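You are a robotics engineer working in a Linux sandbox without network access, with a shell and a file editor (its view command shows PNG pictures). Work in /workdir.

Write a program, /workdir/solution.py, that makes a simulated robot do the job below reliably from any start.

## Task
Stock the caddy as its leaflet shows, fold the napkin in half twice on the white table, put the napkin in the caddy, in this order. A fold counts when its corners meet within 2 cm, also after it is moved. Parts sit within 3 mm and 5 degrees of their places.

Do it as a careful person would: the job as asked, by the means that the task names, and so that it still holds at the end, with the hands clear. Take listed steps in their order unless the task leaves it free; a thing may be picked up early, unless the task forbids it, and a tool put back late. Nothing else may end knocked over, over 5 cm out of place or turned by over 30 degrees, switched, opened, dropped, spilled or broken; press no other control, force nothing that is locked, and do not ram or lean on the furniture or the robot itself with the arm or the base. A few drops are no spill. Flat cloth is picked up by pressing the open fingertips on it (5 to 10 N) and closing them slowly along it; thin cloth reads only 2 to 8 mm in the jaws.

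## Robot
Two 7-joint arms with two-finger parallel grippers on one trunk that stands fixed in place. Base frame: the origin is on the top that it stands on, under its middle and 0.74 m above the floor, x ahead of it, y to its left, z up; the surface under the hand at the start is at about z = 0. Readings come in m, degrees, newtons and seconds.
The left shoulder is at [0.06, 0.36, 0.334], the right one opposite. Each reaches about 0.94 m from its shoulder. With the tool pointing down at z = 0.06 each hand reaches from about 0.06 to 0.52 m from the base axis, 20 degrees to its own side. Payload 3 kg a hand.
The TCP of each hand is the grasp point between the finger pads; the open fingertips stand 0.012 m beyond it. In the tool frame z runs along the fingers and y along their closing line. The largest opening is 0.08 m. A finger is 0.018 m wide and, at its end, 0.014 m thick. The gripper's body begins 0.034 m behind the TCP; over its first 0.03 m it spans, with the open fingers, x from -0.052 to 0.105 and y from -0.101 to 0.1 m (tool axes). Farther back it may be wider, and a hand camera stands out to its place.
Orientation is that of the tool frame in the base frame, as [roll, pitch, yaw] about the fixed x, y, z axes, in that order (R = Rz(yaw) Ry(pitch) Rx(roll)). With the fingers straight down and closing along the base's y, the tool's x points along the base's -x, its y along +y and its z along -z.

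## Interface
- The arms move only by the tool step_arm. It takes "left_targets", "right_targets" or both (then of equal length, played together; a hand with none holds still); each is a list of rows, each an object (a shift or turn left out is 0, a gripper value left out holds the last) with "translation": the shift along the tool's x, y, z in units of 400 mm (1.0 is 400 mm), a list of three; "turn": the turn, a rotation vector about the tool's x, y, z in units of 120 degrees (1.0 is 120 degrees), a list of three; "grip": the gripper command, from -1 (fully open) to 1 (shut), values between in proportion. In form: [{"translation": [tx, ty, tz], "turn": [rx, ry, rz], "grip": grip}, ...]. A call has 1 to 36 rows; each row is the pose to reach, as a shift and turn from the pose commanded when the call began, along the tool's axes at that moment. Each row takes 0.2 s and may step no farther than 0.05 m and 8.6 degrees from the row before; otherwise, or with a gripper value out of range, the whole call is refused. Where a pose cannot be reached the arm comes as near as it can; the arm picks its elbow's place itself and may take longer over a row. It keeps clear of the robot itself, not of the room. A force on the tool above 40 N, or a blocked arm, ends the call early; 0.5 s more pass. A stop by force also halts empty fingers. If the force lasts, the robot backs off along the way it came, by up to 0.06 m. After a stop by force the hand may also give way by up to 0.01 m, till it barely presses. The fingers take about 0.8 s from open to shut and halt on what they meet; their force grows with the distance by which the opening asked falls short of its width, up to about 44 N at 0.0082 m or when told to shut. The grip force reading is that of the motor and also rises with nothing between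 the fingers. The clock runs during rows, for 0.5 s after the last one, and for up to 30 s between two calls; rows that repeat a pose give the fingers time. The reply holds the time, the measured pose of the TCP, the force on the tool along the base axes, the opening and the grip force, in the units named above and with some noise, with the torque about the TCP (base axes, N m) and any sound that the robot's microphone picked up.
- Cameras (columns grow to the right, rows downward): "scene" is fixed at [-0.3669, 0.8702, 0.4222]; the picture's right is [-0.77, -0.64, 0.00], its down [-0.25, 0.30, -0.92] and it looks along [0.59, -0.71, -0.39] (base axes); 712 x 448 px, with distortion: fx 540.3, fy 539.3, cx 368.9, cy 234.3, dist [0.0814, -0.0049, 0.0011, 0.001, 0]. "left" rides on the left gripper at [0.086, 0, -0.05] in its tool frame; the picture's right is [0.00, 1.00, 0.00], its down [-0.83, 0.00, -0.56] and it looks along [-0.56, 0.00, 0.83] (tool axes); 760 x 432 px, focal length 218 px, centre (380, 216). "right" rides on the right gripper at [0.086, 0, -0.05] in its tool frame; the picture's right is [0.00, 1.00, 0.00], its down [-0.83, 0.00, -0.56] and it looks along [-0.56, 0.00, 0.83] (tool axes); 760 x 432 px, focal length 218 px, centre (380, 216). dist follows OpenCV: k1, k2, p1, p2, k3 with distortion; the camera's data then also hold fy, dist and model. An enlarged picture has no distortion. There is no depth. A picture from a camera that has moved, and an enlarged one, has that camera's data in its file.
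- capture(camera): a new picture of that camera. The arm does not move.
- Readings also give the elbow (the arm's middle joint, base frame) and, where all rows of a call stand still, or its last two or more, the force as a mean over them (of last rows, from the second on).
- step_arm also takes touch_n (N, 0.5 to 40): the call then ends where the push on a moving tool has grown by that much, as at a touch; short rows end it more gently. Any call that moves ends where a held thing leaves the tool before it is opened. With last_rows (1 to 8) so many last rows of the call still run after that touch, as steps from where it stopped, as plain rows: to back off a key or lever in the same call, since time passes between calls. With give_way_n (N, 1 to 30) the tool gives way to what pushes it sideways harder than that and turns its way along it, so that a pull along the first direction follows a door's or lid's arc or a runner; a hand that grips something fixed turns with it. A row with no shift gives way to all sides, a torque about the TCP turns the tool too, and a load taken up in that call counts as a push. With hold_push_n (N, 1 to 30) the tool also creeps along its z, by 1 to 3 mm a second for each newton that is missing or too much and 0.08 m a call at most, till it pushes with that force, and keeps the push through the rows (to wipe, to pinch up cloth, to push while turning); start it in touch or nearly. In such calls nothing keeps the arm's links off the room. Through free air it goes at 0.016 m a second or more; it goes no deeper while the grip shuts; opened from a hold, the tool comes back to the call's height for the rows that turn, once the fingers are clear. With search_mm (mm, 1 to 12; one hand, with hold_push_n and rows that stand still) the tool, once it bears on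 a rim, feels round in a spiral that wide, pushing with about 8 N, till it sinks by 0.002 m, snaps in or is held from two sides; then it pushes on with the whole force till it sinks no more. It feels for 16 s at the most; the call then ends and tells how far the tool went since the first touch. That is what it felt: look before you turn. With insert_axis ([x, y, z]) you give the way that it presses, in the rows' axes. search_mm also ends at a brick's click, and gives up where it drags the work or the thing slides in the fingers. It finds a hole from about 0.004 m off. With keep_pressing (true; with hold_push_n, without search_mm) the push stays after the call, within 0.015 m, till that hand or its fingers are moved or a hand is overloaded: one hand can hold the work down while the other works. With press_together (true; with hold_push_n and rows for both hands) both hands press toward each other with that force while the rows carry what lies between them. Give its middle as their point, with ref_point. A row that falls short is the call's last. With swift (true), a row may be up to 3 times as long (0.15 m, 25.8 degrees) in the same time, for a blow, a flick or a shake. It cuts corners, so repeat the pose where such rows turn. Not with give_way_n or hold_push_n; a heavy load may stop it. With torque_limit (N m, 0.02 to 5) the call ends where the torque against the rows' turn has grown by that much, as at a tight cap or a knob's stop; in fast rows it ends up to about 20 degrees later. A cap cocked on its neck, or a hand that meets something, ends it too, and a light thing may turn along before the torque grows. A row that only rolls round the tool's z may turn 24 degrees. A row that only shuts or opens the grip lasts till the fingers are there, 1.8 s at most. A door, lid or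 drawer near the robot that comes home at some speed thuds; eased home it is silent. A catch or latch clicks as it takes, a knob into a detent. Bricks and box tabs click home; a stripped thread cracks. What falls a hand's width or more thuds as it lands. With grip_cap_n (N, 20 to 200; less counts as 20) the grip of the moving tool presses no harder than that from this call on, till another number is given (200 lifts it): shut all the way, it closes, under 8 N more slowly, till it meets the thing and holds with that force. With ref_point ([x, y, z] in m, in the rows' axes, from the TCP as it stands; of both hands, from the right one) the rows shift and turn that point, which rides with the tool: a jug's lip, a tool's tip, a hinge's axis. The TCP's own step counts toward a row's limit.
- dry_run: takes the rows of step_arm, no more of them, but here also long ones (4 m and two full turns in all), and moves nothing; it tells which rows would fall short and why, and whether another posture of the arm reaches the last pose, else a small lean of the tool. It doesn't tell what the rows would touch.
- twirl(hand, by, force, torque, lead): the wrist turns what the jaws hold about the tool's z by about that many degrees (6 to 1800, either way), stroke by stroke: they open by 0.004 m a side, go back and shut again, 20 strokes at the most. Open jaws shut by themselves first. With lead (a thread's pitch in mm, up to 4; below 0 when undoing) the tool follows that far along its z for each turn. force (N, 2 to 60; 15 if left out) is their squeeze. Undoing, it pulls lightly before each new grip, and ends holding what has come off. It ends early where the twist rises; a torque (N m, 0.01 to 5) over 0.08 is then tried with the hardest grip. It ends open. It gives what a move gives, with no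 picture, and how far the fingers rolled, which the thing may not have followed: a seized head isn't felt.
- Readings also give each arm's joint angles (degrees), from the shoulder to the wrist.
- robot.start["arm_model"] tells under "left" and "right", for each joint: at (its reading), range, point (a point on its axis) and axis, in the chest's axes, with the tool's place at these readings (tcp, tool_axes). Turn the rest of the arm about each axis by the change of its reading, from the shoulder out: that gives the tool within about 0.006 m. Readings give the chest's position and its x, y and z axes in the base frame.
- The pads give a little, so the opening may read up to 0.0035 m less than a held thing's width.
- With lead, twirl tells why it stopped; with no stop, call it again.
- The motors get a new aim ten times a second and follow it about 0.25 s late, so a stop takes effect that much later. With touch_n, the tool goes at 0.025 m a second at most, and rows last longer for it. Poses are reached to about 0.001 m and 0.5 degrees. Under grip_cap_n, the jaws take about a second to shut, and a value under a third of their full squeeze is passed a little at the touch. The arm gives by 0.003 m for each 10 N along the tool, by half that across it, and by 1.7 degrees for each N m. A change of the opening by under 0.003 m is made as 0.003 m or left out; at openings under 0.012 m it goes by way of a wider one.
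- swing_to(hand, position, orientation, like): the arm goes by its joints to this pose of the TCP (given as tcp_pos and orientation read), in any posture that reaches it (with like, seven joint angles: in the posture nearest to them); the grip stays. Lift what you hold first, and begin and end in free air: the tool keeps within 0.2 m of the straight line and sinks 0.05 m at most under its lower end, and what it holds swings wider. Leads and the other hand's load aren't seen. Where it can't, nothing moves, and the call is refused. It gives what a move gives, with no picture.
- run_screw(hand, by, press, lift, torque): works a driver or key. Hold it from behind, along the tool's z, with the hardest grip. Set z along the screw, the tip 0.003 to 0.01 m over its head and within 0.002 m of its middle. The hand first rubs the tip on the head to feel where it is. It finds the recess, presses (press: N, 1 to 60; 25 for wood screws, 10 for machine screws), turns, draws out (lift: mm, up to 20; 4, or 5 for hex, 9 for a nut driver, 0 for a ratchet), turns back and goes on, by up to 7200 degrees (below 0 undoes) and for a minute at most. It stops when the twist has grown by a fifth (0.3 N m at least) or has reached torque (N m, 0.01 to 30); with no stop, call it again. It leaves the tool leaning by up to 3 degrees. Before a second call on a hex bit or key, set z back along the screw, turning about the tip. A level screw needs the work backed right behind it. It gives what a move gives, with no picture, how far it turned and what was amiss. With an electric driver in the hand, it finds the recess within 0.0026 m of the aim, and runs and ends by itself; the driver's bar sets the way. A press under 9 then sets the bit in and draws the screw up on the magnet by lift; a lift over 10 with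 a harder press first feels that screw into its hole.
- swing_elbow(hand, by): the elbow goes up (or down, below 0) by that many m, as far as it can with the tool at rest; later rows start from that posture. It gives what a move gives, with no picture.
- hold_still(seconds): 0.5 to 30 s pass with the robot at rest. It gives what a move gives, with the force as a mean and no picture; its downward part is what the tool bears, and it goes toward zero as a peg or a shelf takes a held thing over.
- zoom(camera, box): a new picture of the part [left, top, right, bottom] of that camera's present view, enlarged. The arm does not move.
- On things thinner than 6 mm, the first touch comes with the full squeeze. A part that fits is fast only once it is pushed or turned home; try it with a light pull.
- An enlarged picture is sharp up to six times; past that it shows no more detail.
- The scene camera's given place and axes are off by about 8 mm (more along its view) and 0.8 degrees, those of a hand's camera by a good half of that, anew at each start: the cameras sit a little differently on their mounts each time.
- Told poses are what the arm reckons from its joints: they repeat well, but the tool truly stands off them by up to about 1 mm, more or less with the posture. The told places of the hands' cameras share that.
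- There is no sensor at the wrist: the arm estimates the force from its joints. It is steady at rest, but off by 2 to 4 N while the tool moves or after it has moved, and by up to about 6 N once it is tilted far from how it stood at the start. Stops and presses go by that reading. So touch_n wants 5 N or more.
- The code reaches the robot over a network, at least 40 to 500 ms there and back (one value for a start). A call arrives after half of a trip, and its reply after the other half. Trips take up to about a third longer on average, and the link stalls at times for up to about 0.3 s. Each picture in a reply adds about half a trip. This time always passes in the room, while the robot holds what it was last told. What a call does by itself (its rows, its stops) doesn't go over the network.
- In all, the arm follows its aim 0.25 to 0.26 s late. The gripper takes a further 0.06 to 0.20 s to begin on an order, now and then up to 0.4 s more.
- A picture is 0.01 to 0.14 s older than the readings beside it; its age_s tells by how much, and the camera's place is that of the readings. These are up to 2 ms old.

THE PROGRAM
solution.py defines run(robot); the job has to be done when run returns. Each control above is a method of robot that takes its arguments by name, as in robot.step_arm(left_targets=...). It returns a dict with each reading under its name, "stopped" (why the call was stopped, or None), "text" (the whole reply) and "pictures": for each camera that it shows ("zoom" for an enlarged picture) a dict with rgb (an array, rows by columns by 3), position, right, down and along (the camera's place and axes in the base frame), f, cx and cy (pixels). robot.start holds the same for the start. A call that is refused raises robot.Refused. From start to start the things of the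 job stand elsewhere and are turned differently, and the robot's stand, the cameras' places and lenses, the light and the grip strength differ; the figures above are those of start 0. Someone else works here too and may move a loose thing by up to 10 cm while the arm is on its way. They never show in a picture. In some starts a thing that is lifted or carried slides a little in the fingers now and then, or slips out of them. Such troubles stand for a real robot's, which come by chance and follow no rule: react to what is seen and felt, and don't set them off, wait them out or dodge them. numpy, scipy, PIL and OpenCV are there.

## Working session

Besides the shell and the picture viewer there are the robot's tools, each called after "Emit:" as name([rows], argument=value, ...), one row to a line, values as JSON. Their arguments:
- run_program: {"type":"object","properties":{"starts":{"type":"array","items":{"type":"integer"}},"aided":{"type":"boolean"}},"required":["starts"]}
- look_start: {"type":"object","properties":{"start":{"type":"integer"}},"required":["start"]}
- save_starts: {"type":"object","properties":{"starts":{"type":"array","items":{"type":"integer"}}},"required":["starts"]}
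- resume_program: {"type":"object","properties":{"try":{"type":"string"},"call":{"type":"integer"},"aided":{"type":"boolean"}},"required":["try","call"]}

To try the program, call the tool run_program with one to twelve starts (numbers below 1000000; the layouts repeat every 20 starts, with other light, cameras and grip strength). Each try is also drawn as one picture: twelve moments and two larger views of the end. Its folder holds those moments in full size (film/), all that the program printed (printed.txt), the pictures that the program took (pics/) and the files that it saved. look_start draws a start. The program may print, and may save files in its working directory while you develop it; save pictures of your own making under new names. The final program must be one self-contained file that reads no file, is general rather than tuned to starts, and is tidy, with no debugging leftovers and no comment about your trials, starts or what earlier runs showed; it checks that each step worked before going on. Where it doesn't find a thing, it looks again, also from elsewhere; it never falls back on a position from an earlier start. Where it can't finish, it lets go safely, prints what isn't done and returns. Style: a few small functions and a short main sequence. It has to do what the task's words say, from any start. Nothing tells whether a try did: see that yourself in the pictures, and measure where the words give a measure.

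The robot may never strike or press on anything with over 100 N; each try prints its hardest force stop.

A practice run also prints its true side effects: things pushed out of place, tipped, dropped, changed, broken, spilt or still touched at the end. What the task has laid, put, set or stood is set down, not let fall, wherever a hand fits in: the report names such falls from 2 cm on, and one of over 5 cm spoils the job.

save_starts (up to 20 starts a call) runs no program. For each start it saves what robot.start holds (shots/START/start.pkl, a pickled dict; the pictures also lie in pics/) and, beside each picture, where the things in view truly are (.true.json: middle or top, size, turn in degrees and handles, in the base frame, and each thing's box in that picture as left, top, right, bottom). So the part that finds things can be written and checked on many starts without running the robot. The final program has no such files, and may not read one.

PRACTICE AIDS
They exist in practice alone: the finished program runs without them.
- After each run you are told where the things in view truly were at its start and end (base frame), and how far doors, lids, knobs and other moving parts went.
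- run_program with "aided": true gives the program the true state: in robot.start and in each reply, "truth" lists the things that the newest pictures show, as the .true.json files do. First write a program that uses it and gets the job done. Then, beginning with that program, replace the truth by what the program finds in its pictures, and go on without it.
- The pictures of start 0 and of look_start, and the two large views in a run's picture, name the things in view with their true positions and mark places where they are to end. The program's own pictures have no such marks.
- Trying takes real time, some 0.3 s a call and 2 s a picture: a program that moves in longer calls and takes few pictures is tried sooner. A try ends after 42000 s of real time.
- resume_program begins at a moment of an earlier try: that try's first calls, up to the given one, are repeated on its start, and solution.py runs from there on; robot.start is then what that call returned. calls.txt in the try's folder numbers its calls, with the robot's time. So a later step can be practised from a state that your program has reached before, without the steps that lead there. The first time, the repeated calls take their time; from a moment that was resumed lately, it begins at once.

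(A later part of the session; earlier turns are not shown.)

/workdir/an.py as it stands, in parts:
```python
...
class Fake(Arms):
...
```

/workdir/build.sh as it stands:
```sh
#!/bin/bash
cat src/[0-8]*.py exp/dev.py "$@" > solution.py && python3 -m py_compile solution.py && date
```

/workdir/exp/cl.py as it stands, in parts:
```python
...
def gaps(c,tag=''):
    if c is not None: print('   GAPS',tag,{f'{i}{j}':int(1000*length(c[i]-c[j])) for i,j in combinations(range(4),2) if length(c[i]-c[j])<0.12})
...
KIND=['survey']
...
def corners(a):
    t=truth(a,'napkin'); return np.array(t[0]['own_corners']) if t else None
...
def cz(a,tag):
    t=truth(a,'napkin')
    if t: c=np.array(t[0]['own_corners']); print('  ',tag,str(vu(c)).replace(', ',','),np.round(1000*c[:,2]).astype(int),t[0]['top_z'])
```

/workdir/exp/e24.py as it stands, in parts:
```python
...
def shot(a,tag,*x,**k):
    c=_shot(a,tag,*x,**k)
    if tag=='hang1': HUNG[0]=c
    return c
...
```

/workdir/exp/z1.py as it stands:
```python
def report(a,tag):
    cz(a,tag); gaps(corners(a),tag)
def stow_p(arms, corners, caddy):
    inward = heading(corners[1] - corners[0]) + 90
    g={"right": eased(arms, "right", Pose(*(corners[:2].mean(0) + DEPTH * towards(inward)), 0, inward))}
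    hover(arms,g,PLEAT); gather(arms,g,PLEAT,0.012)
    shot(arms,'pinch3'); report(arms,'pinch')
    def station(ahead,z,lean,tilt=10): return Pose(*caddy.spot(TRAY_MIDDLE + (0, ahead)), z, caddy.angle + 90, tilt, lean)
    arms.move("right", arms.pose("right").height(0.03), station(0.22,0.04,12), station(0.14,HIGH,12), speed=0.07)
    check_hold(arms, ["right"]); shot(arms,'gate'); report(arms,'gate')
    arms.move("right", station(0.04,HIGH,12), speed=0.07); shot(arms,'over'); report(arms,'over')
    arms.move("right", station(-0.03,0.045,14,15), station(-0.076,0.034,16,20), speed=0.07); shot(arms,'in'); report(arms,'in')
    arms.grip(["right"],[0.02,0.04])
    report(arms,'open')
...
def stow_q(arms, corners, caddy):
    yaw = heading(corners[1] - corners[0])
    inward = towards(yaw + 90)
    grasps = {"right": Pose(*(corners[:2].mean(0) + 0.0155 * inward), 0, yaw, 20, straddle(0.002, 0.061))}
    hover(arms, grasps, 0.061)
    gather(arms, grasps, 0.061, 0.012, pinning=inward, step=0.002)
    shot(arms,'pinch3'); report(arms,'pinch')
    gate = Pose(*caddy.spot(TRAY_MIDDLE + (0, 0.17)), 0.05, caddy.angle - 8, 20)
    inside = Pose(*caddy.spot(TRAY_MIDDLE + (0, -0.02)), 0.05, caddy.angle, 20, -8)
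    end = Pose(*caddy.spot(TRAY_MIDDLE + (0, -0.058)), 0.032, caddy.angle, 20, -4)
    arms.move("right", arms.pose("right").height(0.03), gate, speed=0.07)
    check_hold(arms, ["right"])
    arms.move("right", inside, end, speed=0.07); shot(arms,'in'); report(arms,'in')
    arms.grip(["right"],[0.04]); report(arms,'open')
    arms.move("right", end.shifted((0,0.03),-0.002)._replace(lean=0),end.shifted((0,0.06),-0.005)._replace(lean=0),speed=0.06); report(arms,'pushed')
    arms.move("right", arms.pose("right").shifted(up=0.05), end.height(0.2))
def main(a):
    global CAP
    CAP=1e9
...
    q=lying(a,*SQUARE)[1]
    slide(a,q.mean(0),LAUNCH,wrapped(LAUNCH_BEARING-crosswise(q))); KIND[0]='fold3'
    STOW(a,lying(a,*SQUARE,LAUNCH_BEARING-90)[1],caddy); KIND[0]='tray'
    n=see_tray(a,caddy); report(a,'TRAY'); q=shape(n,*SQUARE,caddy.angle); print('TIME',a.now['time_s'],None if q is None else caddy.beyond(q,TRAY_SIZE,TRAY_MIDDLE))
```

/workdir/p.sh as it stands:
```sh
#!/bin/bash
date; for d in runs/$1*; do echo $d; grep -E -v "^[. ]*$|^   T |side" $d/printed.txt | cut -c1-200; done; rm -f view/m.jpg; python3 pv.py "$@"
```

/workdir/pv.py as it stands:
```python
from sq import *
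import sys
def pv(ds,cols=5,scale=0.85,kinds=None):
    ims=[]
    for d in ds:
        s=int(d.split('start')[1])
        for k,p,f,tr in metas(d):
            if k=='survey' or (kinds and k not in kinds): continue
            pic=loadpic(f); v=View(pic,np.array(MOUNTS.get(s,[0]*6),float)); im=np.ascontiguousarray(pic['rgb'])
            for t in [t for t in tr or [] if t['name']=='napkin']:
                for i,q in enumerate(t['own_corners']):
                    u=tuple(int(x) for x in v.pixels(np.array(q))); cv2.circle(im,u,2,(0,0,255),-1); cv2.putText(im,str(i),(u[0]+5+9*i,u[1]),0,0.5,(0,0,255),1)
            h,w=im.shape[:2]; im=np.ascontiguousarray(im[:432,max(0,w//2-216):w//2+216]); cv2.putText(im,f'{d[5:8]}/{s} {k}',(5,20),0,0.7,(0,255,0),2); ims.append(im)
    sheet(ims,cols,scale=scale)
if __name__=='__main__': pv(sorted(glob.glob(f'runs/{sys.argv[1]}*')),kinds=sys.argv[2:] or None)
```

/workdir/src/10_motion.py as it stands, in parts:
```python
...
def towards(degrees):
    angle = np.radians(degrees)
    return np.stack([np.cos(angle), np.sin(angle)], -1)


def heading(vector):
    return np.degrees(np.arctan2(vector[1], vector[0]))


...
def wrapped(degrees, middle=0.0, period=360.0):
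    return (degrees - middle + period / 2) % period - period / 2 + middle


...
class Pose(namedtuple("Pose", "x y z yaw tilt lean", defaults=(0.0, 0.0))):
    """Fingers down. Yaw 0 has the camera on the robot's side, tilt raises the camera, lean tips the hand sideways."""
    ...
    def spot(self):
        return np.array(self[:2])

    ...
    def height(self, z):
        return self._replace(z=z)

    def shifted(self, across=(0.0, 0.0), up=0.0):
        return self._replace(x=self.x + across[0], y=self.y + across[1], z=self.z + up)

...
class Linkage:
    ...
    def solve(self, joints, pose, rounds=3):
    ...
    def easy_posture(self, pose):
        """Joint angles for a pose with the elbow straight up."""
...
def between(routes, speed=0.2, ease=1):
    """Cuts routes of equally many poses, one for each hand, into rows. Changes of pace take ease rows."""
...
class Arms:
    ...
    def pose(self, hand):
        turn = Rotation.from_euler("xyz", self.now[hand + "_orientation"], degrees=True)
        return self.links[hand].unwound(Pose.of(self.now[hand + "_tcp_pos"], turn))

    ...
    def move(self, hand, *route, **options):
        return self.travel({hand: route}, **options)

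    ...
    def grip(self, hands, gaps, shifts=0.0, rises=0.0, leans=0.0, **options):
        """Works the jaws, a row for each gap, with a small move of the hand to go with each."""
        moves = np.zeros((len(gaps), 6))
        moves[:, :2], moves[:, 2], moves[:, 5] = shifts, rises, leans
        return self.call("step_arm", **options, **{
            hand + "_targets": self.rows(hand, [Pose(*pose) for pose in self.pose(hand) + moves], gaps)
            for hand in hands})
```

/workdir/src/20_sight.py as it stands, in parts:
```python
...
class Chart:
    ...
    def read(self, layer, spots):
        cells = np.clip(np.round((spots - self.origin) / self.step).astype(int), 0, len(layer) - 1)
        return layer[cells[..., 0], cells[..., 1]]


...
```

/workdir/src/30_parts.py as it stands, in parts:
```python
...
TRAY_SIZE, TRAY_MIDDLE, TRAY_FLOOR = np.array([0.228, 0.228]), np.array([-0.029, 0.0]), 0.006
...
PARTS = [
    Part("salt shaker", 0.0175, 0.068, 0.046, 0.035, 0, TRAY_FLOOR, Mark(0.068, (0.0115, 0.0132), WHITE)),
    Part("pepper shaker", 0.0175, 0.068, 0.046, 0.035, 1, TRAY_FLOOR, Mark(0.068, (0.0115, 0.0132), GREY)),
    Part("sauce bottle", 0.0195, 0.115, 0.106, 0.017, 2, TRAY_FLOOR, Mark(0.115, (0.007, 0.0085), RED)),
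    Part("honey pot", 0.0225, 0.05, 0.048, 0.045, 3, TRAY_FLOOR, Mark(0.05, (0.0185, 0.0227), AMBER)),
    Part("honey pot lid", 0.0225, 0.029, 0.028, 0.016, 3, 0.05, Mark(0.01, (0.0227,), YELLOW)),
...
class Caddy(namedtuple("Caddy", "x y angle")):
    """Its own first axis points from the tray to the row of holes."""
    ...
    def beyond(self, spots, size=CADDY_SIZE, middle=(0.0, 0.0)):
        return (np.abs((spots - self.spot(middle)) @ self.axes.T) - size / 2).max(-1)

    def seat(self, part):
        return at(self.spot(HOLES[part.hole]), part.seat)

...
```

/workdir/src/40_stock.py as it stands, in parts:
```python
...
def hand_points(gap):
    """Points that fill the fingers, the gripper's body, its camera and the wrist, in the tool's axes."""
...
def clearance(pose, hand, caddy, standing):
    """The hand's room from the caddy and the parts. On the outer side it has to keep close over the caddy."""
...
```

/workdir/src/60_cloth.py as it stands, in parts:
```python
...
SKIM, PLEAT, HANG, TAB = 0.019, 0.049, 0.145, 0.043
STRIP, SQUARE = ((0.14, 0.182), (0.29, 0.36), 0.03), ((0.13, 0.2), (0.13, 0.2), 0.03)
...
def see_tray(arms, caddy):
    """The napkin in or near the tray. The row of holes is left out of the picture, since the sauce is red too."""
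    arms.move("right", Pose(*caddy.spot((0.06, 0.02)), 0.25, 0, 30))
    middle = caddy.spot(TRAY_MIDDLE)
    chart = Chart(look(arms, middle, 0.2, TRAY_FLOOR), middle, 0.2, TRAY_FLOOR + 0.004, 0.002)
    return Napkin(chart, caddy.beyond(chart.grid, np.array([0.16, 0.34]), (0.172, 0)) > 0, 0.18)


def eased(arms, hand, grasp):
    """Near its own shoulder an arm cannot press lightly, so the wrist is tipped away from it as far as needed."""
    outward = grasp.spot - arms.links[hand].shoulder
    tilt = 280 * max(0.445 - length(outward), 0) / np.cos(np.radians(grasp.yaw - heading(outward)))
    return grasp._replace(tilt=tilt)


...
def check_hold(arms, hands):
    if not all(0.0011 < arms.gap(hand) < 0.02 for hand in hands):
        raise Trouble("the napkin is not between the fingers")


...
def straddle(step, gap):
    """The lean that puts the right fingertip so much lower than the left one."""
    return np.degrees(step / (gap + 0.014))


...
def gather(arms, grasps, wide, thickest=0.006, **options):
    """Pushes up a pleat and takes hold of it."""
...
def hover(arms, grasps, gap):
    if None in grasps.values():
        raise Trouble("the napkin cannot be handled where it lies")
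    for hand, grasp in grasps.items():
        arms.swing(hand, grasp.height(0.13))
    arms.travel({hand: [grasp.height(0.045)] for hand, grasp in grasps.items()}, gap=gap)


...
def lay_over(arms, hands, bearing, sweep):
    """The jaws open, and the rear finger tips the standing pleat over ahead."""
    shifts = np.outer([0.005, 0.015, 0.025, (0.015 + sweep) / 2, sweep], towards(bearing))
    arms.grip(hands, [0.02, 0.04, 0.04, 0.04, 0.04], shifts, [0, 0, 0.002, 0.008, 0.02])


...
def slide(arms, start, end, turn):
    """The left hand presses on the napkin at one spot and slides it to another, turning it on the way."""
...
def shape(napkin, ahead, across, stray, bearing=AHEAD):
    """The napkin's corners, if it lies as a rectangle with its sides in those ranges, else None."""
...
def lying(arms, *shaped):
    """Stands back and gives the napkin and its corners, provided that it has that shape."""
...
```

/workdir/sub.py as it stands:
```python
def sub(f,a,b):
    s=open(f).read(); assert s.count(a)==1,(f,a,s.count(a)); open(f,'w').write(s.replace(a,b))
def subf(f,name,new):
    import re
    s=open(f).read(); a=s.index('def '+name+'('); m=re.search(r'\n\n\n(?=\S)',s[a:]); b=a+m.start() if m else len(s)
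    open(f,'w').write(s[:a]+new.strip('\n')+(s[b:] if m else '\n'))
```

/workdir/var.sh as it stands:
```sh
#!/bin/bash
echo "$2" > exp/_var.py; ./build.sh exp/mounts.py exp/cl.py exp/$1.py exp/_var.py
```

Emit:
resume_program(try="094_start42", call=310, aided=true)

```text
start 42: the program ran to its end; ended at 585 s after 29 calls; force stops 0; side effects: none; picture: runs/097_start42/film.png
truly, at the start (base frame, m): white salt shaker middle [0.402, -0.447, 0.04], turned 90.0 degrees; black pepper shaker middle [0.402, -0.52, 0.04], turned 90.0 degrees; hot sauce bottle middle [0.402, -0.593, 0.064], turned -90.0 degrees; honey pot middle [0.328, -0.56, 0.031], turned 90.0 degrees; honey pot lid middle [0.328, -0.48, 0.021], turned 90.0 degrees; steel shaker cap middle [0.254, -0.447, 0.014], turned 90.0 degrees; steel shaker cap middle [0.254, -0.52, 0.014], turned 90.0 degrees; black sauce cap middle [0.254, -0.593, 0.015], turned 90.0 degrees; napkin middle [0.411, -0.239, 0.024], its own corners [[0.364, -0.354, 0.004], [0.411, -0.261, 0.001], [0.502, -0.132, 0.001], [0.342, -0.228, 0.006]], 22% lying open; white table top [0.365, -0.085, 0.0], turned -90.0 degrees; caddy top [0.328, -0.52, 0.006], turned -90.0 degrees; leaflet middle [0.632, 0.228, 0.133], turned -94.0 degrees; wooden table caddy middle [0.357, -0.52, 0.011], turned -90.0 degrees; folded beige shorts middle [0.346, 0.325, 0.024], turned -89.0 degrees; blue shorts middle [0.334, 0.352, 0.04], its own corners (two of the hem, then the upper outer ends) [[0.391, 0.168, 0.034], [0.407, 0.186, 0.042], [0.487, 0.3, 0.033], [0.487, 0.289, 0.042]], the middle of its top edge [0.495, 0.48, 0.048], 33% lying open
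truly, at the end (base frame, m): white salt shaker middle [0.478, -0.432, 0.04], turned 90.0 degrees; black pepper shaker middle [0.478, -0.49, 0.04], turned 89.0 degrees; hot sauce bottle middle [0.478, -0.549, 0.064], turned -91.0 degrees; honey pot middle [0.477, -0.606, 0.031], turned 90.0 degrees; honey pot lid middle [0.477, -0.605, 0.065], turned 90.0 degrees; steel shaker cap middle [0.478, -0.432, 0.072], turned 90.0 degrees; steel shaker cap middle [0.478, -0.49, 0.072], turned 89.0 degrees; black sauce cap middle [0.478, -0.549, 0.115], turned 90.0 degrees; napkin middle [0.33, -0.507, 0.009], its own corners [[0.274, -0.408, 0.007], [0.273, -0.412, 0.007], [0.267, -0.424, 0.013], [0.279, -0.408, 0.008]], 26% lying open; white table top [0.365, -0.085, 0.0], turned -90.0 degrees; caddy top [0.328, -0.52, 0.006], turned -90.0 degrees; wooden table caddy middle [0.357, -0.52, 0.011], turned -90.0 degrees; blue shorts middle [0.334, 0.352, 0.04], its own corners (two of the hem, then the upper outer ends) [[0.391, 0.168, 0.034], [0.407, 0.186, 0.042], [0.487, 0.3, 0.033], [0.487, 0.289, 0.042]], the middle of its top edge [0.495, 0.48, 0.048], 33% lying open; folded beige shorts middle [0.346, 0.325, 0.024], turned -89.0 degrees; folded grey shorts middle [0.338, 0.322, 0.008], turned -91.0 degrees; leaflet middle [0.632, 0.228, 0.133], turned -94.0 degrees
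```

```bash
cd /workdir && ./var.sh z1 "STOW=stow_q"
```

```text
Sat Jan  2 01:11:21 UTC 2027
```

Emit:
resume_program(try="094_start42", call=310, aided=true)

```text
start 42: the program ran to its end; ended at 588 s after 29 calls; force stops 0; side effects: none; picture: runs/098_start42/film.png
truly, at the start (base frame, m): white salt shaker middle [0.402, -0.447, 0.04], turned 90.0 degrees; black pepper shaker middle [0.402, -0.52, 0.04], turned 90.0 degrees; hot sauce bottle middle [0.402, -0.593, 0.064], turned -90.0 degrees; honey pot middle [0.328, -0.56, 0.031], turned 90.0 degrees; honey pot lid middle [0.328, -0.48, 0.021], turned 90.0 degrees; steel shaker cap middle [0.254, -0.447, 0.014], turned 90.0 degrees; steel shaker cap middle [0.254, -0.52, 0.014], turned 90.0 degrees; black sauce cap middle [0.254, -0.593, 0.015], turned 90.0 degrees; napkin middle [0.411, -0.239, 0.024], its own corners [[0.364, -0.354, 0.004], [0.411, -0.261, 0.001], [0.502, -0.132, 0.001], [0.342, -0.228, 0.006]], 22% lying open; white table top [0.365, -0.085, 0.0], turned -90.0 degrees; caddy top [0.328, -0.52, 0.006], turned -90.0 degrees; leaflet middle [0.632, 0.228, 0.133], turned -94.0 degrees; wooden table caddy middle [0.357, -0.52, 0.011], turned -90.0 degrees; folded beige shorts middle [0.346, 0.325, 0.024], turned -89.0 degrees; blue shorts middle [0.334, 0.352, 0.04], its own corners (two of the hem, then the upper outer ends) [[0.391, 0.168, 0.034], [0.407, 0.186, 0.042], [0.487, 0.3, 0.033], [0.487, 0.289, 0.042]], the middle of its top edge [0.495, 0.48, 0.048], 33% lying open
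truly, at the end (base frame, m): white salt shaker middle [0.478, -0.432, 0.04], turned 90.0 degrees; black pepper shaker middle [0.478, -0.49, 0.04], turned 89.0 degrees; hot sauce bottle middle [0.478, -0.549, 0.064], turned -91.0 degrees; honey pot middle [0.477, -0.606, 0.031], turned 90.0 degrees; honey pot lid middle [0.477, -0.605, 0.065], turned 90.0 degrees; steel shaker cap middle [0.478, -0.432, 0.072], turned 90.0 degrees; steel shaker cap middle [0.478, -0.49, 0.072], turned 89.0 degrees; black sauce cap middle [0.478, -0.549, 0.115], turned 90.0 degrees; napkin middle [0.314, -0.487, 0.011], its own corners [[0.217, -0.433, 0.007], [0.22, -0.427, 0.007], [0.212, -0.456, 0.008], [0.217, -0.437, 0.008]], 25% lying open; white table top [0.365, -0.085, 0.0], turned -90.0 degrees; caddy top [0.328, -0.52, 0.006], turned -90.0 degrees; wooden table caddy middle [0.357, -0.52, 0.011], turned -90.0 degrees; blue shorts middle [0.334, 0.352, 0.04], its own corners (two of the hem, then the upper outer ends) [[0.391, 0.168, 0.034], [0.407, 0.186, 0.042], [0.487, 0.3, 0.033], [0.487, 0.289, 0.042]], the middle of its top edge [0.495, 0.48, 0.048], 33% lying open; folded beige shorts middle [0.346, 0.325, 0.024], turned -89.0 degrees; folded grey shorts middle [0.338, 0.322, 0.008], turned -91.0 degrees; leaflet middle [0.632, 0.228, 0.133], turned -94.0 degrees
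```

```bash
cd /workdir && ./p.sh '09[78]' pinch3 gate over in tray
```

```text
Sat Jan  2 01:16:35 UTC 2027
runs/097_start42
   shape [171, 168, 164, 171] [7, 1, 2, 0] 5 dg -7
   slid [1, 32] [86, 71] -58
   shape [171, 165, 163, 172] [7, 1, 0, 1] 6 dg -7
   pinch ('right', [19, 23], 79, 13, 0.0014, 35) 569
   pinch [[108,190],[103,186],[97,186],[111,186]] [1 1 5 2] 0.021
   GAPS pinch {'01': 6, '02': 12, '03': 4, '12': 6, '13': 7, '23': 13}
   gate [[-103,9],[-108,7],[-122,3],[-101,6]] [1 1 6 2] 0.056
   GAPS gate {'01': 5, '02': 20, '03': 4, '12': 15, '13': 7, '23': 21}
   over [[-176,-60],[-180,-63],[-194,-68],[-173,-63]] [1 1 7 2] 0.056
   GAPS over {'01': 5, '02': 20, '03': 4, '12': 15, '13': 7, '23': 21}
   in [[-255,-141],[-259,-143],[-273,-148],[-253,-144]] [ 7  7 12  8] 0.034
   GAPS in {'01': 4, '02': 19, '03': 4, '12': 15, '13': 6, '23': 21}
   open [[-257,-141],[-260,-143],[-272,-149],[-253,-144]] [ 7  7 13  8] 0.021
   GAPS open {'01': 4, '02': 18, '03': 5, '12': 14, '13': 7, '23': 20}
   TRAY [[-257,-141],[-260,-143],[-272,-149],[-253,-144]] [ 7  7 13  8] 0.021
   GAPS TRAY {'01': 4, '02': 18, '03': 5, '12': 14, '13': 7, '23': 20}
   shape [166, 162, 164, 164] [5, 1, 2, 2] 4 dg -4
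TIME 584.8 [-0.0143 -0.022  -0.0112 -0.0082]
real 206.6890046596527 01:10:52
runs/098_start42
   shape [171, 168, 164, 171] [7, 1, 2, 0] 5 dg -7
   slid [1, 32] [13, -31] -62
   shape [171, 165, 164, 170] [7, 0, 0, 0] 5 dg -5
   reshut [('right', 0.0071, 5.8)]
   pinch ('right', [-27, -56], -15, 20, 0.0027, 35) 574
   pinch [[21,91],[17,87],[1,82],[21,87]] [ 1  1 12  2] 0.052
   GAPS pinch {'01': 6, '02': 24, '03': 3, '12': 19, '13': 4, '23': 23}
   in [[-331,-147],[-324,-145],[-353,-164],[-332,-152]] [ 7  7 16  8] 0.064
   GAPS in {'01': 7, '02': 29, '03': 5, '12': 35, '13': 11, '23': 24}
   open [[-331,-147],[-324,-145],[-353,-163],[-332,-151]] [ 7  7 11  8] 0.037
   GAPS open {'01': 7, '02': 28, '03': 4, '12': 35, '13': 10, '23': 24}
   pushed [[-316,-124],[-310,-121],[-336,-139],[-319,-127]] [7 7 8 8] 0.054
   GAPS pushed {'01': 6, '02': 24, '03': 4, '12': 31, '13': 10, '23': 20}
   TRAY [[-316,-124],[-310,-121],[-335,-138],[-319,-127]] [7 7 8 8] 0.036
   GAPS TRAY {'01': 6, '02': 23, '03': 4, '12': 30, '13': 10, '23': 19}
   shape [164, 141, 173, 165] [6, 2, 0, 14] 9 dg 25
TIME 587.9 [-0.0445 -0.0258 -0.0017  0.0091]
real 275.95954608917236 01:16:08
```

View /workdir/view/m.jpg

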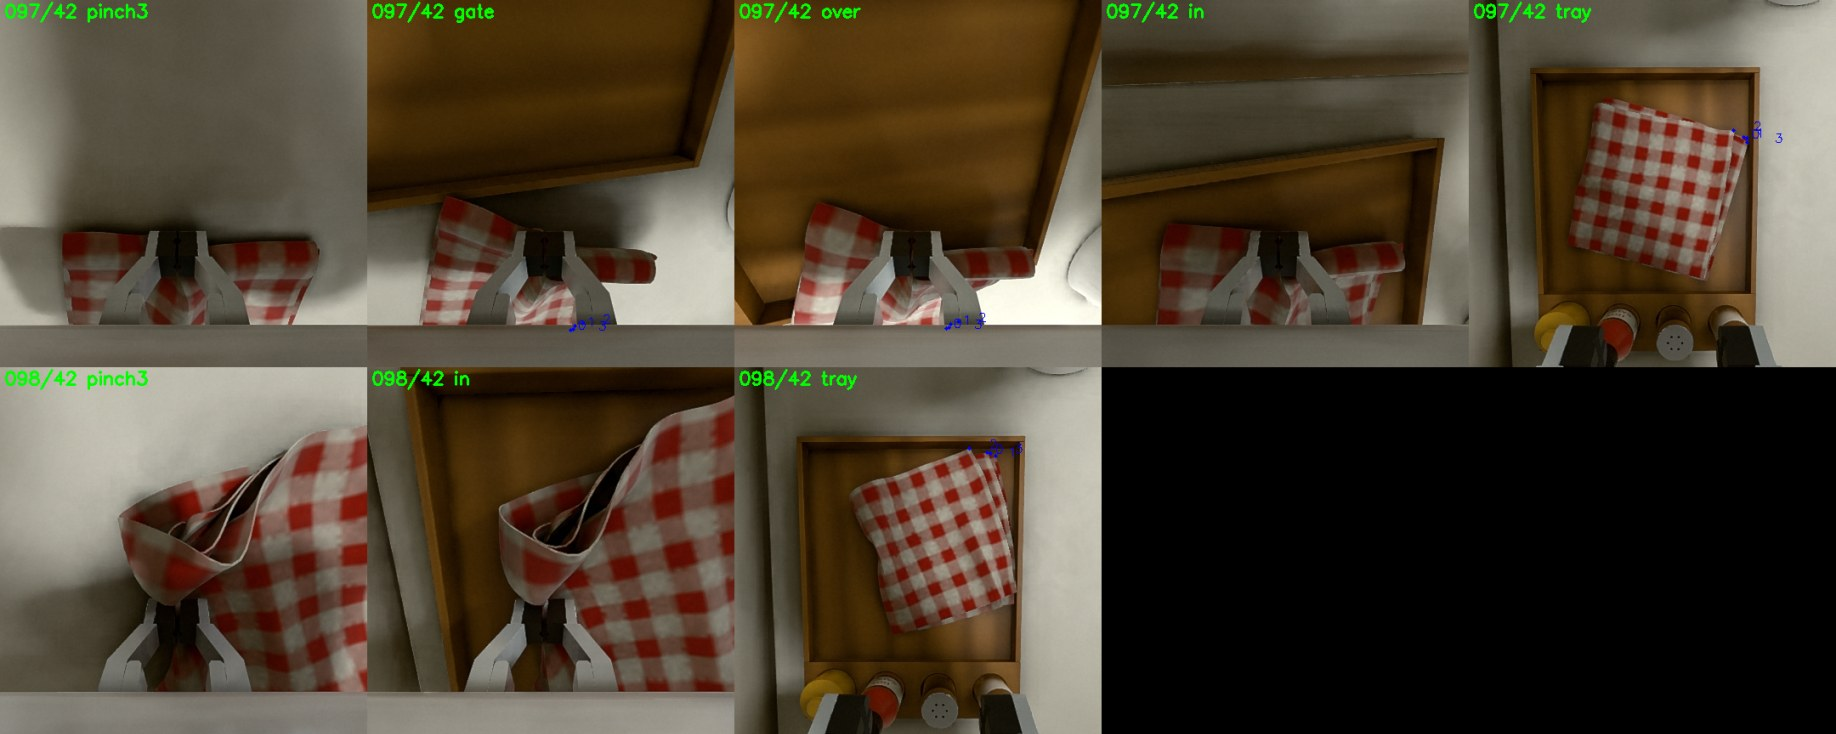

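```bash
cd /workdir; python3 - <<'E'
from sub import *
f='exp/z1.py'
s=open(f).read(); a=s.index('def stow_q'); b=s.index('def main')
s=s[:a]+'''def stow_q(arms, corners, caddy):
    yaw = heading(corners[1] - corners[0])
    inward = towards(yaw + 90)
    grasps = {"right": Pose(*(corners[:2].mean(0) + (D-W/2) * inward), 0, yaw, 20, straddle(0.002, W))}
    hover(arms, grasps, W)
    gather(arms, grasps, W, 0.014, pinning=inward*PIN, step=0.002)
    shot(arms,'pinch3'); report(arms,'pinch')
    gate = Pose(*caddy.spot(TRAY_MIDDLE + (0, 0.17)), 0.05, caddy.angle - 8, 20)
    inside = Pose(*caddy.spot(TRAY_MIDDLE + (0, D-0.066)), 0.05, caddy.angle, 20, -8)
    end = Pose(*caddy.spot(TRAY_MIDDLE + (0, D-0.096)), 0.032, caddy.angle, 20, -14)
    arms.move("right", arms.pose("right").height(0.03), gate, speed=0.07); shot(arms,'gate'); report(arms,'gate')
    check_hold(arms, ["right"])
    arms.move("right", inside, end, speed=0.07); shot(arms,'in'); report(arms,'in')
    lay_over(arms, ["right"], caddy.angle - 90, 0.025); shot(arms,'over'); report(arms,'laid')
    arms.move("right", arms.pose("right").shifted(up=0.05), end.height(0.2))
'''+s[b:]
open(f,'w').write(s)
E
./var.sh z1 "STOW=stow_q; D=0.062; W=0.076; PIN=1"
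```

```text
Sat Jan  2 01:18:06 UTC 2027
```

Emit:
resume_program(try="094_start42", call=310, aided=true)

```text
start 42: the program ran to its end; ended at 588 s after 30 calls; force stops 0; side effects: none; picture: runs/099_start42/film.png
truly, at the start (base frame, m): white salt shaker middle [0.402, -0.447, 0.04], turned 90.0 degrees; black pepper shaker middle [0.402, -0.52, 0.04], turned 90.0 degrees; hot sauce bottle middle [0.402, -0.593, 0.064], turned -90.0 degrees; honey pot middle [0.328, -0.56, 0.031], turned 90.0 degrees; honey pot lid middle [0.328, -0.48, 0.021], turned 90.0 degrees; steel shaker cap middle [0.254, -0.447, 0.014], turned 90.0 degrees; steel shaker cap middle [0.254, -0.52, 0.014], turned 90.0 degrees; black sauce cap middle [0.254, -0.593, 0.015], turned 90.0 degrees; napkin middle [0.411, -0.239, 0.024], its own corners [[0.364, -0.354, 0.004], [0.411, -0.261, 0.001], [0.502, -0.132, 0.001], [0.342, -0.228, 0.006]], 22% lying open; white table top [0.365, -0.085, 0.0], turned -90.0 degrees; caddy top [0.328, -0.52, 0.006], turned -90.0 degrees; leaflet middle [0.632, 0.228, 0.133], turned -94.0 degrees; wooden table caddy middle [0.357, -0.52, 0.011], turned -90.0 degrees; folded beige shorts middle [0.346, 0.325, 0.024], turned -89.0 degrees; blue shorts middle [0.334, 0.352, 0.04], its own corners (two of the hem, then the upper outer ends) [[0.391, 0.168, 0.034], [0.407, 0.186, 0.042], [0.487, 0.3, 0.033], [0.487, 0.289, 0.042]], the middle of its top edge [0.495, 0.48, 0.048], 33% lying open
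truly, at the end (base frame, m): white salt shaker middle [0.478, -0.432, 0.04], turned 90.0 degrees; black pepper shaker middle [0.478, -0.49, 0.04], turned 89.0 degrees; hot sauce bottle middle [0.478, -0.549, 0.064], turned -91.0 degrees; honey pot middle [0.477, -0.606, 0.031], turned 90.0 degrees; honey pot lid middle [0.477, -0.605, 0.065], turned 90.0 degrees; steel shaker cap middle [0.478, -0.432, 0.072], turned 90.0 degrees; steel shaker cap middle [0.478, -0.49, 0.072], turned 89.0 degrees; black sauce cap middle [0.478, -0.549, 0.115], turned 90.0 degrees; napkin middle [0.326, -0.503, 0.011], its own corners [[0.247, -0.419, 0.008], [0.245, -0.418, 0.007], [0.243, -0.448, 0.011], [0.254, -0.426, 0.009]], 25% lying open; white table top [0.365, -0.085, 0.0], turned -90.0 degrees; caddy top [0.328, -0.52, 0.006], turned -90.0 degrees; wooden table caddy middle [0.357, -0.52, 0.011], turned -90.0 degrees; blue shorts middle [0.334, 0.352, 0.04], its own corners (two of the hem, then the upper outer ends) [[0.391, 0.168, 0.034], [0.407, 0.186, 0.042], [0.487, 0.3, 0.033], [0.487, 0.289, 0.042]], the middle of its top edge [0.495, 0.48, 0.048], 33% lying open; folded beige shorts middle [0.346, 0.325, 0.024], turned -89.0 degrees; folded grey shorts middle [0.338, 0.322, 0.008], turned -91.0 degrees; leaflet middle [0.632, 0.228, 0.133], turned -94.0 degrees
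```

```bash
cd /workdir && ./p.sh '099' pinch3 gate over in tray
```

```text
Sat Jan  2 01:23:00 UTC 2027
runs/099_start42
   shape [171, 168, 164, 171] [7, 1, 2, 0] 5 dg -7
   slid [1, 32] [13, -31] -62
   shape [171, 165, 163, 170] [7, 1, 0, 0] 5 dg -5
   reshut [('right', 0.0031, 8.5)]
   pinch ('right', [-16, -46], -16, 20, 0.0027, 35) 576
   pinch [[61,86],[57,83],[40,81],[63,81]] [1 1 4 2] 0.036
   GAPS pinch {'01': 5, '02': 21, '03': 4, '12': 16, '13': 6, '23': 22}
   gate [[-122,10],[-126,7],[-146,0],[-123,5]] [1 1 5 2] 0.065
   GAPS gate {'01': 5, '02': 26, '03': 5, '12': 21, '13': 4, '23': 24}
   in [[-284,-132],[-285,-130],[-305,-149],[-283,-140]] [ 8  7 10  9] 0.06
   GAPS in {'01': 2, '02': 26, '03': 7, '12': 27, '13': 10, '23': 23}
   laid [[-284,-132],[-285,-130],[-306,-152],[-284,-142]] [ 8  7 11  9] 0.043
   GAPS laid {'01': 2, '02': 29, '03': 9, '12': 30, '13': 12, '23': 24}
   TRAY [[-284,-132],[-285,-130],[-306,-152],[-284,-142]] [ 8  7 11  9] 0.043
   GAPS TRAY {'01': 2, '02': 29, '03': 9, '12': 30, '13': 12, '23': 24}
   shape [156, 149, 166, 174] [3, 1, 8, 5] 20 dg -12
TIME 588.0 [-0.04   -0.0341 -0.0121 -0.0127]
real 254.55535626411438 01:22:32
```

View /workdir/view/m.jpg

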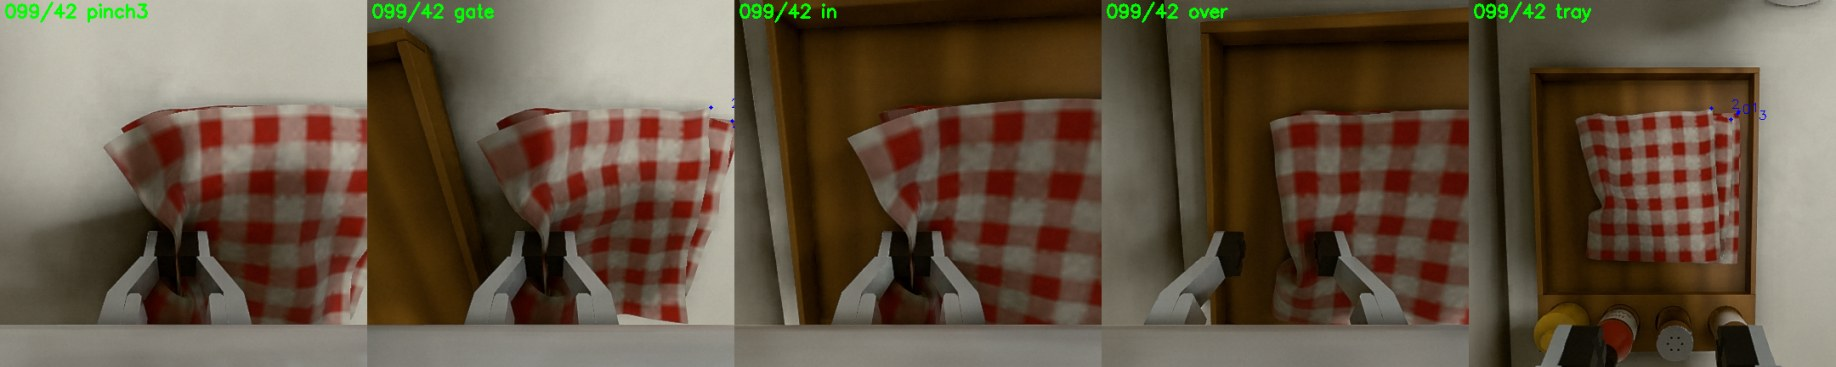

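```bash
cd /workdir; python3 - <<'E'
from sub import *
f='exp/z1.py'
s=open(f).read(); a=s.index('def stow_p'); b=s.index('def stow_q')
s=s[:a]+'''def stow_p(arms, corners, caddy):
    inward = heading(corners[1] - corners[0]) + 90
    g={"right": eased(arms, "right", Pose(*(corners[:2].mean(0) + DEPTH * towards(inward) + OFF*towards(inward-90)), 0, inward))}
    hover(arms,g,PLEAT); gather(arms,g,PLEAT,0.012)
    shot(arms,'pinch3'); report(arms,'pinch')
    def station(ahead,z,lean,tilt=10): return Pose(*caddy.spot(TRAY_MIDDLE + (OFF, ahead)), z, caddy.angle + YAW, tilt, lean)
    arms.move("right", arms.pose("right").height(0.025), station(0.22,0.03,12), station(0.15,HIGH,12), speed=0.07)
    check_hold(arms, ["right"]); shot(arms,'gate'); report(arms,'gate')
    arms.move("right", station(0.06,HIGH,12), station(-0.03,0.035,14,15), station(-0.078,0.028,14,20), speed=0.07); shot(arms,'in'); report(arms,'in')
    arms.move("right", station(-0.078+BACK,0.026,14,20), speed=0.04); shot(arms,'over'); report(arms,'back')
    arms.grip(["right"],[0.02,0.04],rises=[0.003,0.006])
    report(arms,'open')
    arms.move("right", arms.pose("right").shifted(up=0.05), Pose(*caddy.spot(),0.2,60,15,15))
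'''+s[b:]
open(f,'w').write(s)
E
./var.sh z1 "DEPTH=0.006; HIGH=0.05; OFF=0; YAW=102; BACK=0.016; STOW=stow_p; LAUNCH=np.array([0.39,-0.02]); LAUNCH_BEARING=82"
```

```text
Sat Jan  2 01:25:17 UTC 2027
```

Emit:
resume_program(try="094_start42", call=310, aided=true)

```text
start 42: the program ran to its end; ended at 600 s after 33 calls; force stops 0; side effects: none; picture: runs/100_start42/film.png
truly, at the start (base frame, m): white salt shaker middle [0.402, -0.447, 0.04], turned 90.0 degrees; black pepper shaker middle [0.402, -0.52, 0.04], turned 90.0 degrees; hot sauce bottle middle [0.402, -0.593, 0.064], turned -90.0 degrees; honey pot middle [0.328, -0.56, 0.031], turned 90.0 degrees; honey pot lid middle [0.328, -0.48, 0.021], turned 90.0 degrees; steel shaker cap middle [0.254, -0.447, 0.014], turned 90.0 degrees; steel shaker cap middle [0.254, -0.52, 0.014], turned 90.0 degrees; black sauce cap middle [0.254, -0.593, 0.015], turned 90.0 degrees; napkin middle [0.411, -0.239, 0.024], its own corners [[0.364, -0.354, 0.004], [0.411, -0.261, 0.001], [0.502, -0.132, 0.001], [0.342, -0.228, 0.006]], 22% lying open; white table top [0.365, -0.085, 0.0], turned -90.0 degrees; caddy top [0.328, -0.52, 0.006], turned -90.0 degrees; leaflet middle [0.632, 0.228, 0.133], turned -94.0 degrees; wooden table caddy middle [0.357, -0.52, 0.011], turned -90.0 degrees; folded beige shorts middle [0.346, 0.325, 0.024], turned -89.0 degrees; blue shorts middle [0.334, 0.352, 0.04], its own corners (two of the hem, then the upper outer ends) [[0.391, 0.168, 0.034], [0.407, 0.186, 0.042], [0.487, 0.3, 0.033], [0.487, 0.289, 0.042]], the middle of its top edge [0.495, 0.48, 0.048], 33% lying open
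truly, at the end (base frame, m): white salt shaker middle [0.478, -0.432, 0.04], turned 90.0 degrees; black pepper shaker middle [0.478, -0.49, 0.04], turned 89.0 degrees; hot sauce bottle middle [0.478, -0.549, 0.064], turned -91.0 degrees; honey pot middle [0.477, -0.606, 0.031], turned 90.0 degrees; honey pot lid middle [0.477, -0.605, 0.065], turned 90.0 degrees; steel shaker cap middle [0.478, -0.432, 0.072], turned 90.0 degrees; steel shaker cap middle [0.478, -0.49, 0.072], turned 89.0 degrees; black sauce cap middle [0.478, -0.549, 0.115], turned 90.0 degrees; napkin middle [0.339, -0.502, 0.01], its own corners [[0.281, -0.406, 0.007], [0.28, -0.407, 0.007], [0.26, -0.44, 0.015], [0.286, -0.406, 0.008]], 26% lying open; white table top [0.365, -0.085, 0.0], turned -90.0 degrees; caddy top [0.328, -0.52, 0.006], turned -90.0 degrees; wooden table caddy middle [0.357, -0.52, 0.011], turned -90.0 degrees; blue shorts middle [0.334, 0.352, 0.04], its own corners (two of the hem, then the upper outer ends) [[0.391, 0.168, 0.034], [0.407, 0.186, 0.042], [0.487, 0.3, 0.033], [0.487, 0.289, 0.042]], the middle of its top edge [0.495, 0.48, 0.048], 33% lying open; folded beige shorts middle [0.346, 0.325, 0.024], turned -89.0 degrees; folded grey shorts middle [0.338, 0.322, 0.008], turned -91.0 degrees; leaflet middle [0.632, 0.228, 0.133], turned -94.0 degrees
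```

```bash
cd /workdir && ./p.sh '100' pinch3 gate over in tray
```

```text
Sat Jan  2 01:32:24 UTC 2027
runs/100_start42
   shape [171, 168, 164, 171] [7, 1, 2, 0] 5 dg -7
   slid [1, 32] [82, 82] -52
   shape [170, 165, 165, 171] [7, 0, 2, 1] 6 dg -8
   reshut [('right', 0.0078, 5.2)]
   reshut [('right', 0.0046, 9.2)]
   pinch ('right', [22, 28], 85, 14, 0.0027, 35) 584
   pinch [[100,193],[95,189],[72,180],[101,189]] [1 1 3 2] 0.045
   GAPS pinch {'01': 6, '02': 30, '03': 4, '12': 25, '13': 6, '23': 31}
   gate [[-106,18],[-111,14],[-144,4],[-104,14]] [1 1 2 2] 0.051
   GAPS gate {'01': 6, '02': 41, '03': 4, '12': 35, '13': 6, '23': 41}
   in [[-257,-150],[-259,-152],[-297,-163],[-253,-154]] [ 7  7 11  8] 0.032
   GAPS in {'01': 3, '02': 42, '03': 5, '12': 39, '13': 6, '23': 44}
   back [[-249,-145],[-250,-145],[-287,-154],[-245,-148]] [ 7  7 11  8] 0.033
   GAPS back {'01': 1, '02': 39, '03': 5, '12': 38, '13': 6, '23': 42}
   open [[-250,-144],[-251,-144],[-288,-157],[-246,-147]] [ 7  7 14  8] 0.029
   GAPS open {'01': 1, '02': 40, '03': 5, '12': 39, '13': 6, '23': 43}
   TRAY [[-250,-144],[-251,-144],[-288,-157],[-246,-147]] [ 7  7 15  8] 0.03
   GAPS TRAY {'01': 1, '02': 40, '03': 5, '12': 39, '13': 6, '23': 43}
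   shape [159, 163, 167, 165] [4, 2, 6, 6] 6 dg 2
TIME 600.0 [-0.0342 -0.0347 -0.0053 -0.0023]
real 383.71994161605835 01:31:52
```

View /workdir/view/m.jpg

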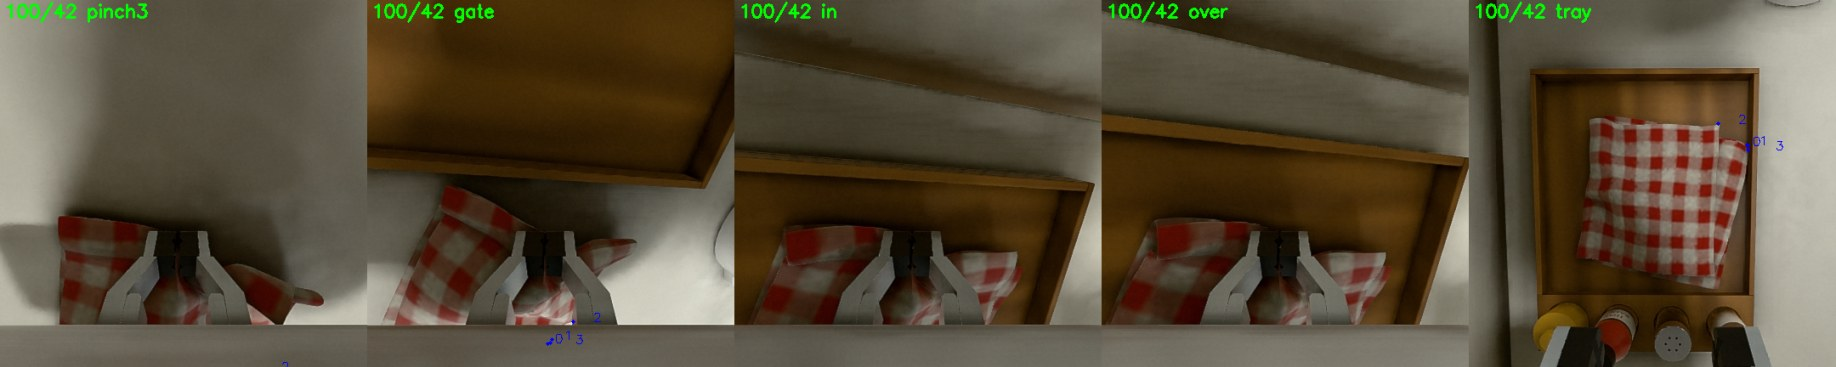

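```bash
cd /workdir; cat > exp/z2.py <<'E'
def report(a,tag):
    cz(a,tag); gaps(corners(a),tag)
def stow_d(arms, corners, caddy):
    tip=corners[corners[:,1].argmin()]; inward = heading(corners.mean(0)-tip)
    g={"right": eased(arms, "right", Pose(*(tip + DEPTH * towards(inward)), 0, inward))}
    hover(arms,g,W); gather(arms,g,W,0.014)
    shot(arms,'pinch3'); report(arms,'pinch')
    def station(x,y,z,yaw,tilt,lean): return Pose(*caddy.spot(TRAY_MIDDLE + (x,y)), z, caddy.angle + yaw, tilt, lean)
    arms.move("right", arms.pose("right").height(0.025), station(0.025,0.24,0.03,82,10,10), station(0.022,0.17,HIGH,82,10,10), speed=0.07)
    check_hold(arms, ["right"]); shot(arms,'gate'); report(arms,'gate')
    arms.move("right", station(0.01,0.04,HIGH,78,15,10), station(-0.02,-0.06,0.04,62,20,10), speed=0.07); shot(arms,'over'); report(arms,'over')
    arms.move("right", station(-0.07,-0.074,0.028,45,20,5), speed=0.06); shot(arms,'in'); report(arms,'in')
    arms.grip(["right"],[0.02,0.04],rises=[0.001,0.003])
    report(arms,'open')
    arms.move("right", arms.pose("right").shifted(up=0.05), Pose(*caddy.spot(),0.2,30,20,5))
def main(a):
    global CAP
    CAP=1e9
    a.mount=np.array([0.00318, 0.00478, -0.00572, 0.00089, -0.00144, -0.00059]); caddy=Caddy(0.3566,-0.517,-0.72); KIND[0]='fold2'
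    q=lying(a,*SQUARE)[1]
    slide(a,q.mean(0),np.array([0.385,-0.01]),wrapped(80-heading(q.mean(0)-q[1]))); KIND[0]='fold3'
    stow_d(a,lying(a,*SQUARE)[1],caddy); KIND[0]='tray'
    n=see_tray(a,caddy); report(a,'TRAY'); q=shape(n,*SQUARE,caddy.angle); print('TIME',a.now['time_s'],None if q is None else caddy.beyond(q,TRAY_SIZE,TRAY_MIDDLE))
E
cat > t22.py <<'E'
from an import *
caddy=Caddy(0.357,-0.52,0.); L=LK['right']; standing={p:caddy.seat(p) for p in PARTS}
def station(x,y,z,yaw,tilt,lean): return Pose(*caddy.spot(TRAY_MIDDLE + (x,y)), z, caddy.angle + yaw, tilt, lean)
g=eased(Fake({}),'right',Pose(*(np.array([.385,-.01])-0.087*towards(80)),0.014,80)); print(g); HIGH=.05
e=station(-0.07,-0.074,0.028,45,20,5)
tr=between([[g,g.height(.03),station(0.025,0.24,0.03,82,10,10), station(0.022,0.17,HIGH,82,10,10),station(0.01,0.04,HIGH,78,15,10), station(-0.02,-0.06,0.04,62,20,10),e,e.shifted(up=.05),Pose(*caddy.spot(),0.2,30,20,5),Pose(*caddy.spot((0.06, 0.02)), 0.25, 0, 30)]],0.2)[0]
j=L.easy_posture(g); lo,hi=L.model['range'].T
for p in tr:
    j=L.solve(j,p); hp=hand_points(0.04); print(np.round(p,3).tolist(),j.round(),np.minimum(j-lo,hi-j).min().round(),round(clearance(p,hp,caddy,standing),4))
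E
python3 t22.py; ./var.sh z2 "DEPTH=0.031; HIGH=0.05; W=0.052"
```

```text
Pose(x=np.float64(0.36989260854297706), y=np.float64(-0.09567827451206208), z=0.014, yaw=80, tilt=np.float64(13.728110831916998), lean=0.0)
[0.37, -0.096, 0.03, 80.0, 13.728, 0.0] [ 42.  20.  -1. 145. -19.  27. -21.] 29.0 0.2068
[0.367, -0.133, 0.03, 80.4, 12.982, 2.0] [ 38.  18.  -1. 150. -18.  24. -26.] 24.0 0.1687
[0.363, -0.169, 0.03, 80.8, 12.237, 4.0] [ 34.  16.  -1. 154. -16.  22. -32.] 20.0 0.1306
[0.36, -0.206, 0.03, 81.2, 11.491, 6.0] [ 29.  15.  -2. 157. -15.  20. -39.] 17.0 0.0925
[0.356, -0.243, 0.03, 81.6, 10.746, 8.0] [ 24.  13.  -3. 160. -14.  20. -46.] 14.0 0.0679
[0.353, -0.28, 0.03, 82.0, 10.0, 10.0] [ 19.  12.  -4. 162. -13.  19. -53.] 12.0 0.0619
[0.352, -0.315, 0.04, 82.0, 10.0, 10.0] [ 16.   9.  -7. 164. -16.  20. -57.] 10.0 0.0438
[0.35, -0.35, 0.05, 82.0, 10.0, 10.0] [ 14.   6. -11. 166. -19.  21. -60.] 8.0 0.031
[0.347, -0.382, 0.05, 81.0, 11.25, 10.0] [ 11.   6. -15. 166. -25.  21. -60.] 8.0 0.0106
[0.344, -0.415, 0.05, 80.0, 12.5, 10.0] [  9.   6. -19. 166. -30.  21. -60.] 8.0 0.0077
[0.341, -0.448, 0.05, 79.0, 13.75, 10.0] [  7.   7. -23. 165. -35.  21. -60.] 9.0 0.0027
[0.338, -0.48, 0.05, 78.0, 15.0, 10.0] [  5.   8. -26. 164. -38.  21. -61.] 10.0 0.0101
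[0.328, -0.513, 0.047, 72.667, 16.667, 10.0] [  3.  10. -30. 163. -40.  21. -59.] 11.0 0.0146
[0.318, -0.547, 0.043, 67.333, 18.333, 10.0] [  0.  12. -32. 161. -40.  21. -58.] 13.0 0.0171
[0.308, -0.58, 0.04, 62.0, 20.0, 10.0] [ -2.  15. -34. 159. -39.  21. -58.] 15.0 0.0152
[0.291, -0.585, 0.036, 56.333, 20.0, 8.333] [ -3.  15. -36. 160. -40.  18. -54.] 14.0 0.0139
[0.275, -0.589, 0.032, 50.667, 20.0, 6.667] [ -3.  16. -39. 162. -41.  16. -50.] 12.0 0.0134
[0.258, -0.594, 0.028, 45.0, 20.0, 5.0] [ -3.  17. -42. 163. -42.  13. -46.] 11.0 0.0039
[0.258, -0.594, 0.053, 45.0, 20.0, 5.0] [ -0.   9. -46. 164. -44.  19. -47.] 10.0 0.0039
[0.258, -0.594, 0.078, 45.0, 20.0, 5.0] [  1.   1. -48. 165. -48.  27. -46.] 9.0 0.0039
[0.278, -0.579, 0.102, 42.0, 20.0, 5.0] [  4.  -6. -46. 164. -43.  36. -44.] 10.0 0.0157
[0.298, -0.564, 0.127, 39.0, 20.0, 5.0] [  6. -11. -43. 163. -39.  43. -41.] 11.0 0.0278
[0.317, -0.55, 0.151, 36.0, 20.0, 5.0] [  8. -15. -41. 160. -34.  50. -39.] 14.0 0.0401
[0.337, -0.535, 0.176, 33.0, 20.0, 5.0] [ 10. -17. -38. 157. -30.  56. -36.] 17.0 0.0526
[0.357, -0.52, 0.2, 30.0, 20.0, 5.0] [ 12. -18. -36. 154. -26.  61. -33.] 20.0 0.0655
[0.369, -0.516, 0.21, 24.0, 22.0, 4.0] [ 13. -16. -34. 150. -23.  64. -28.] 24.0 0.0676
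[0.381, -0.512, 0.22, 18.0, 24.0, 3.0] [ 14. -13. -33. 147. -20.  68. -23.] 27.0 0.0705
[0.393, -0.508, 0.23, 12.0, 26.0, 2.0] [ 14. -11. -32. 143. -17.  72. -19.] 31.0 0.0743
[0.405, -0.504, 0.24, 6.0, 28.0, 1.0] [ 14.  -8. -32. 139. -14.  75. -15.] 35.0 0.0788
[0.417, -0.5, 0.25, 0.0, 30.0, 0.0] [ 15.  -5. -32. 134. -11.  79. -11.] 40.0 0.084
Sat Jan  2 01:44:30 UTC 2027
```

```bash
cd /workdir && sed -i 's/station(0.022,0.17/station(0.016,0.17/; s/station(0.01,0.04/station(0.003,0.04/' exp/z2.py && ./var.sh z2 "DEPTH=0.031; HIGH=0.05; W=0.052"
```

```text
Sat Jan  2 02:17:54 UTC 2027
```

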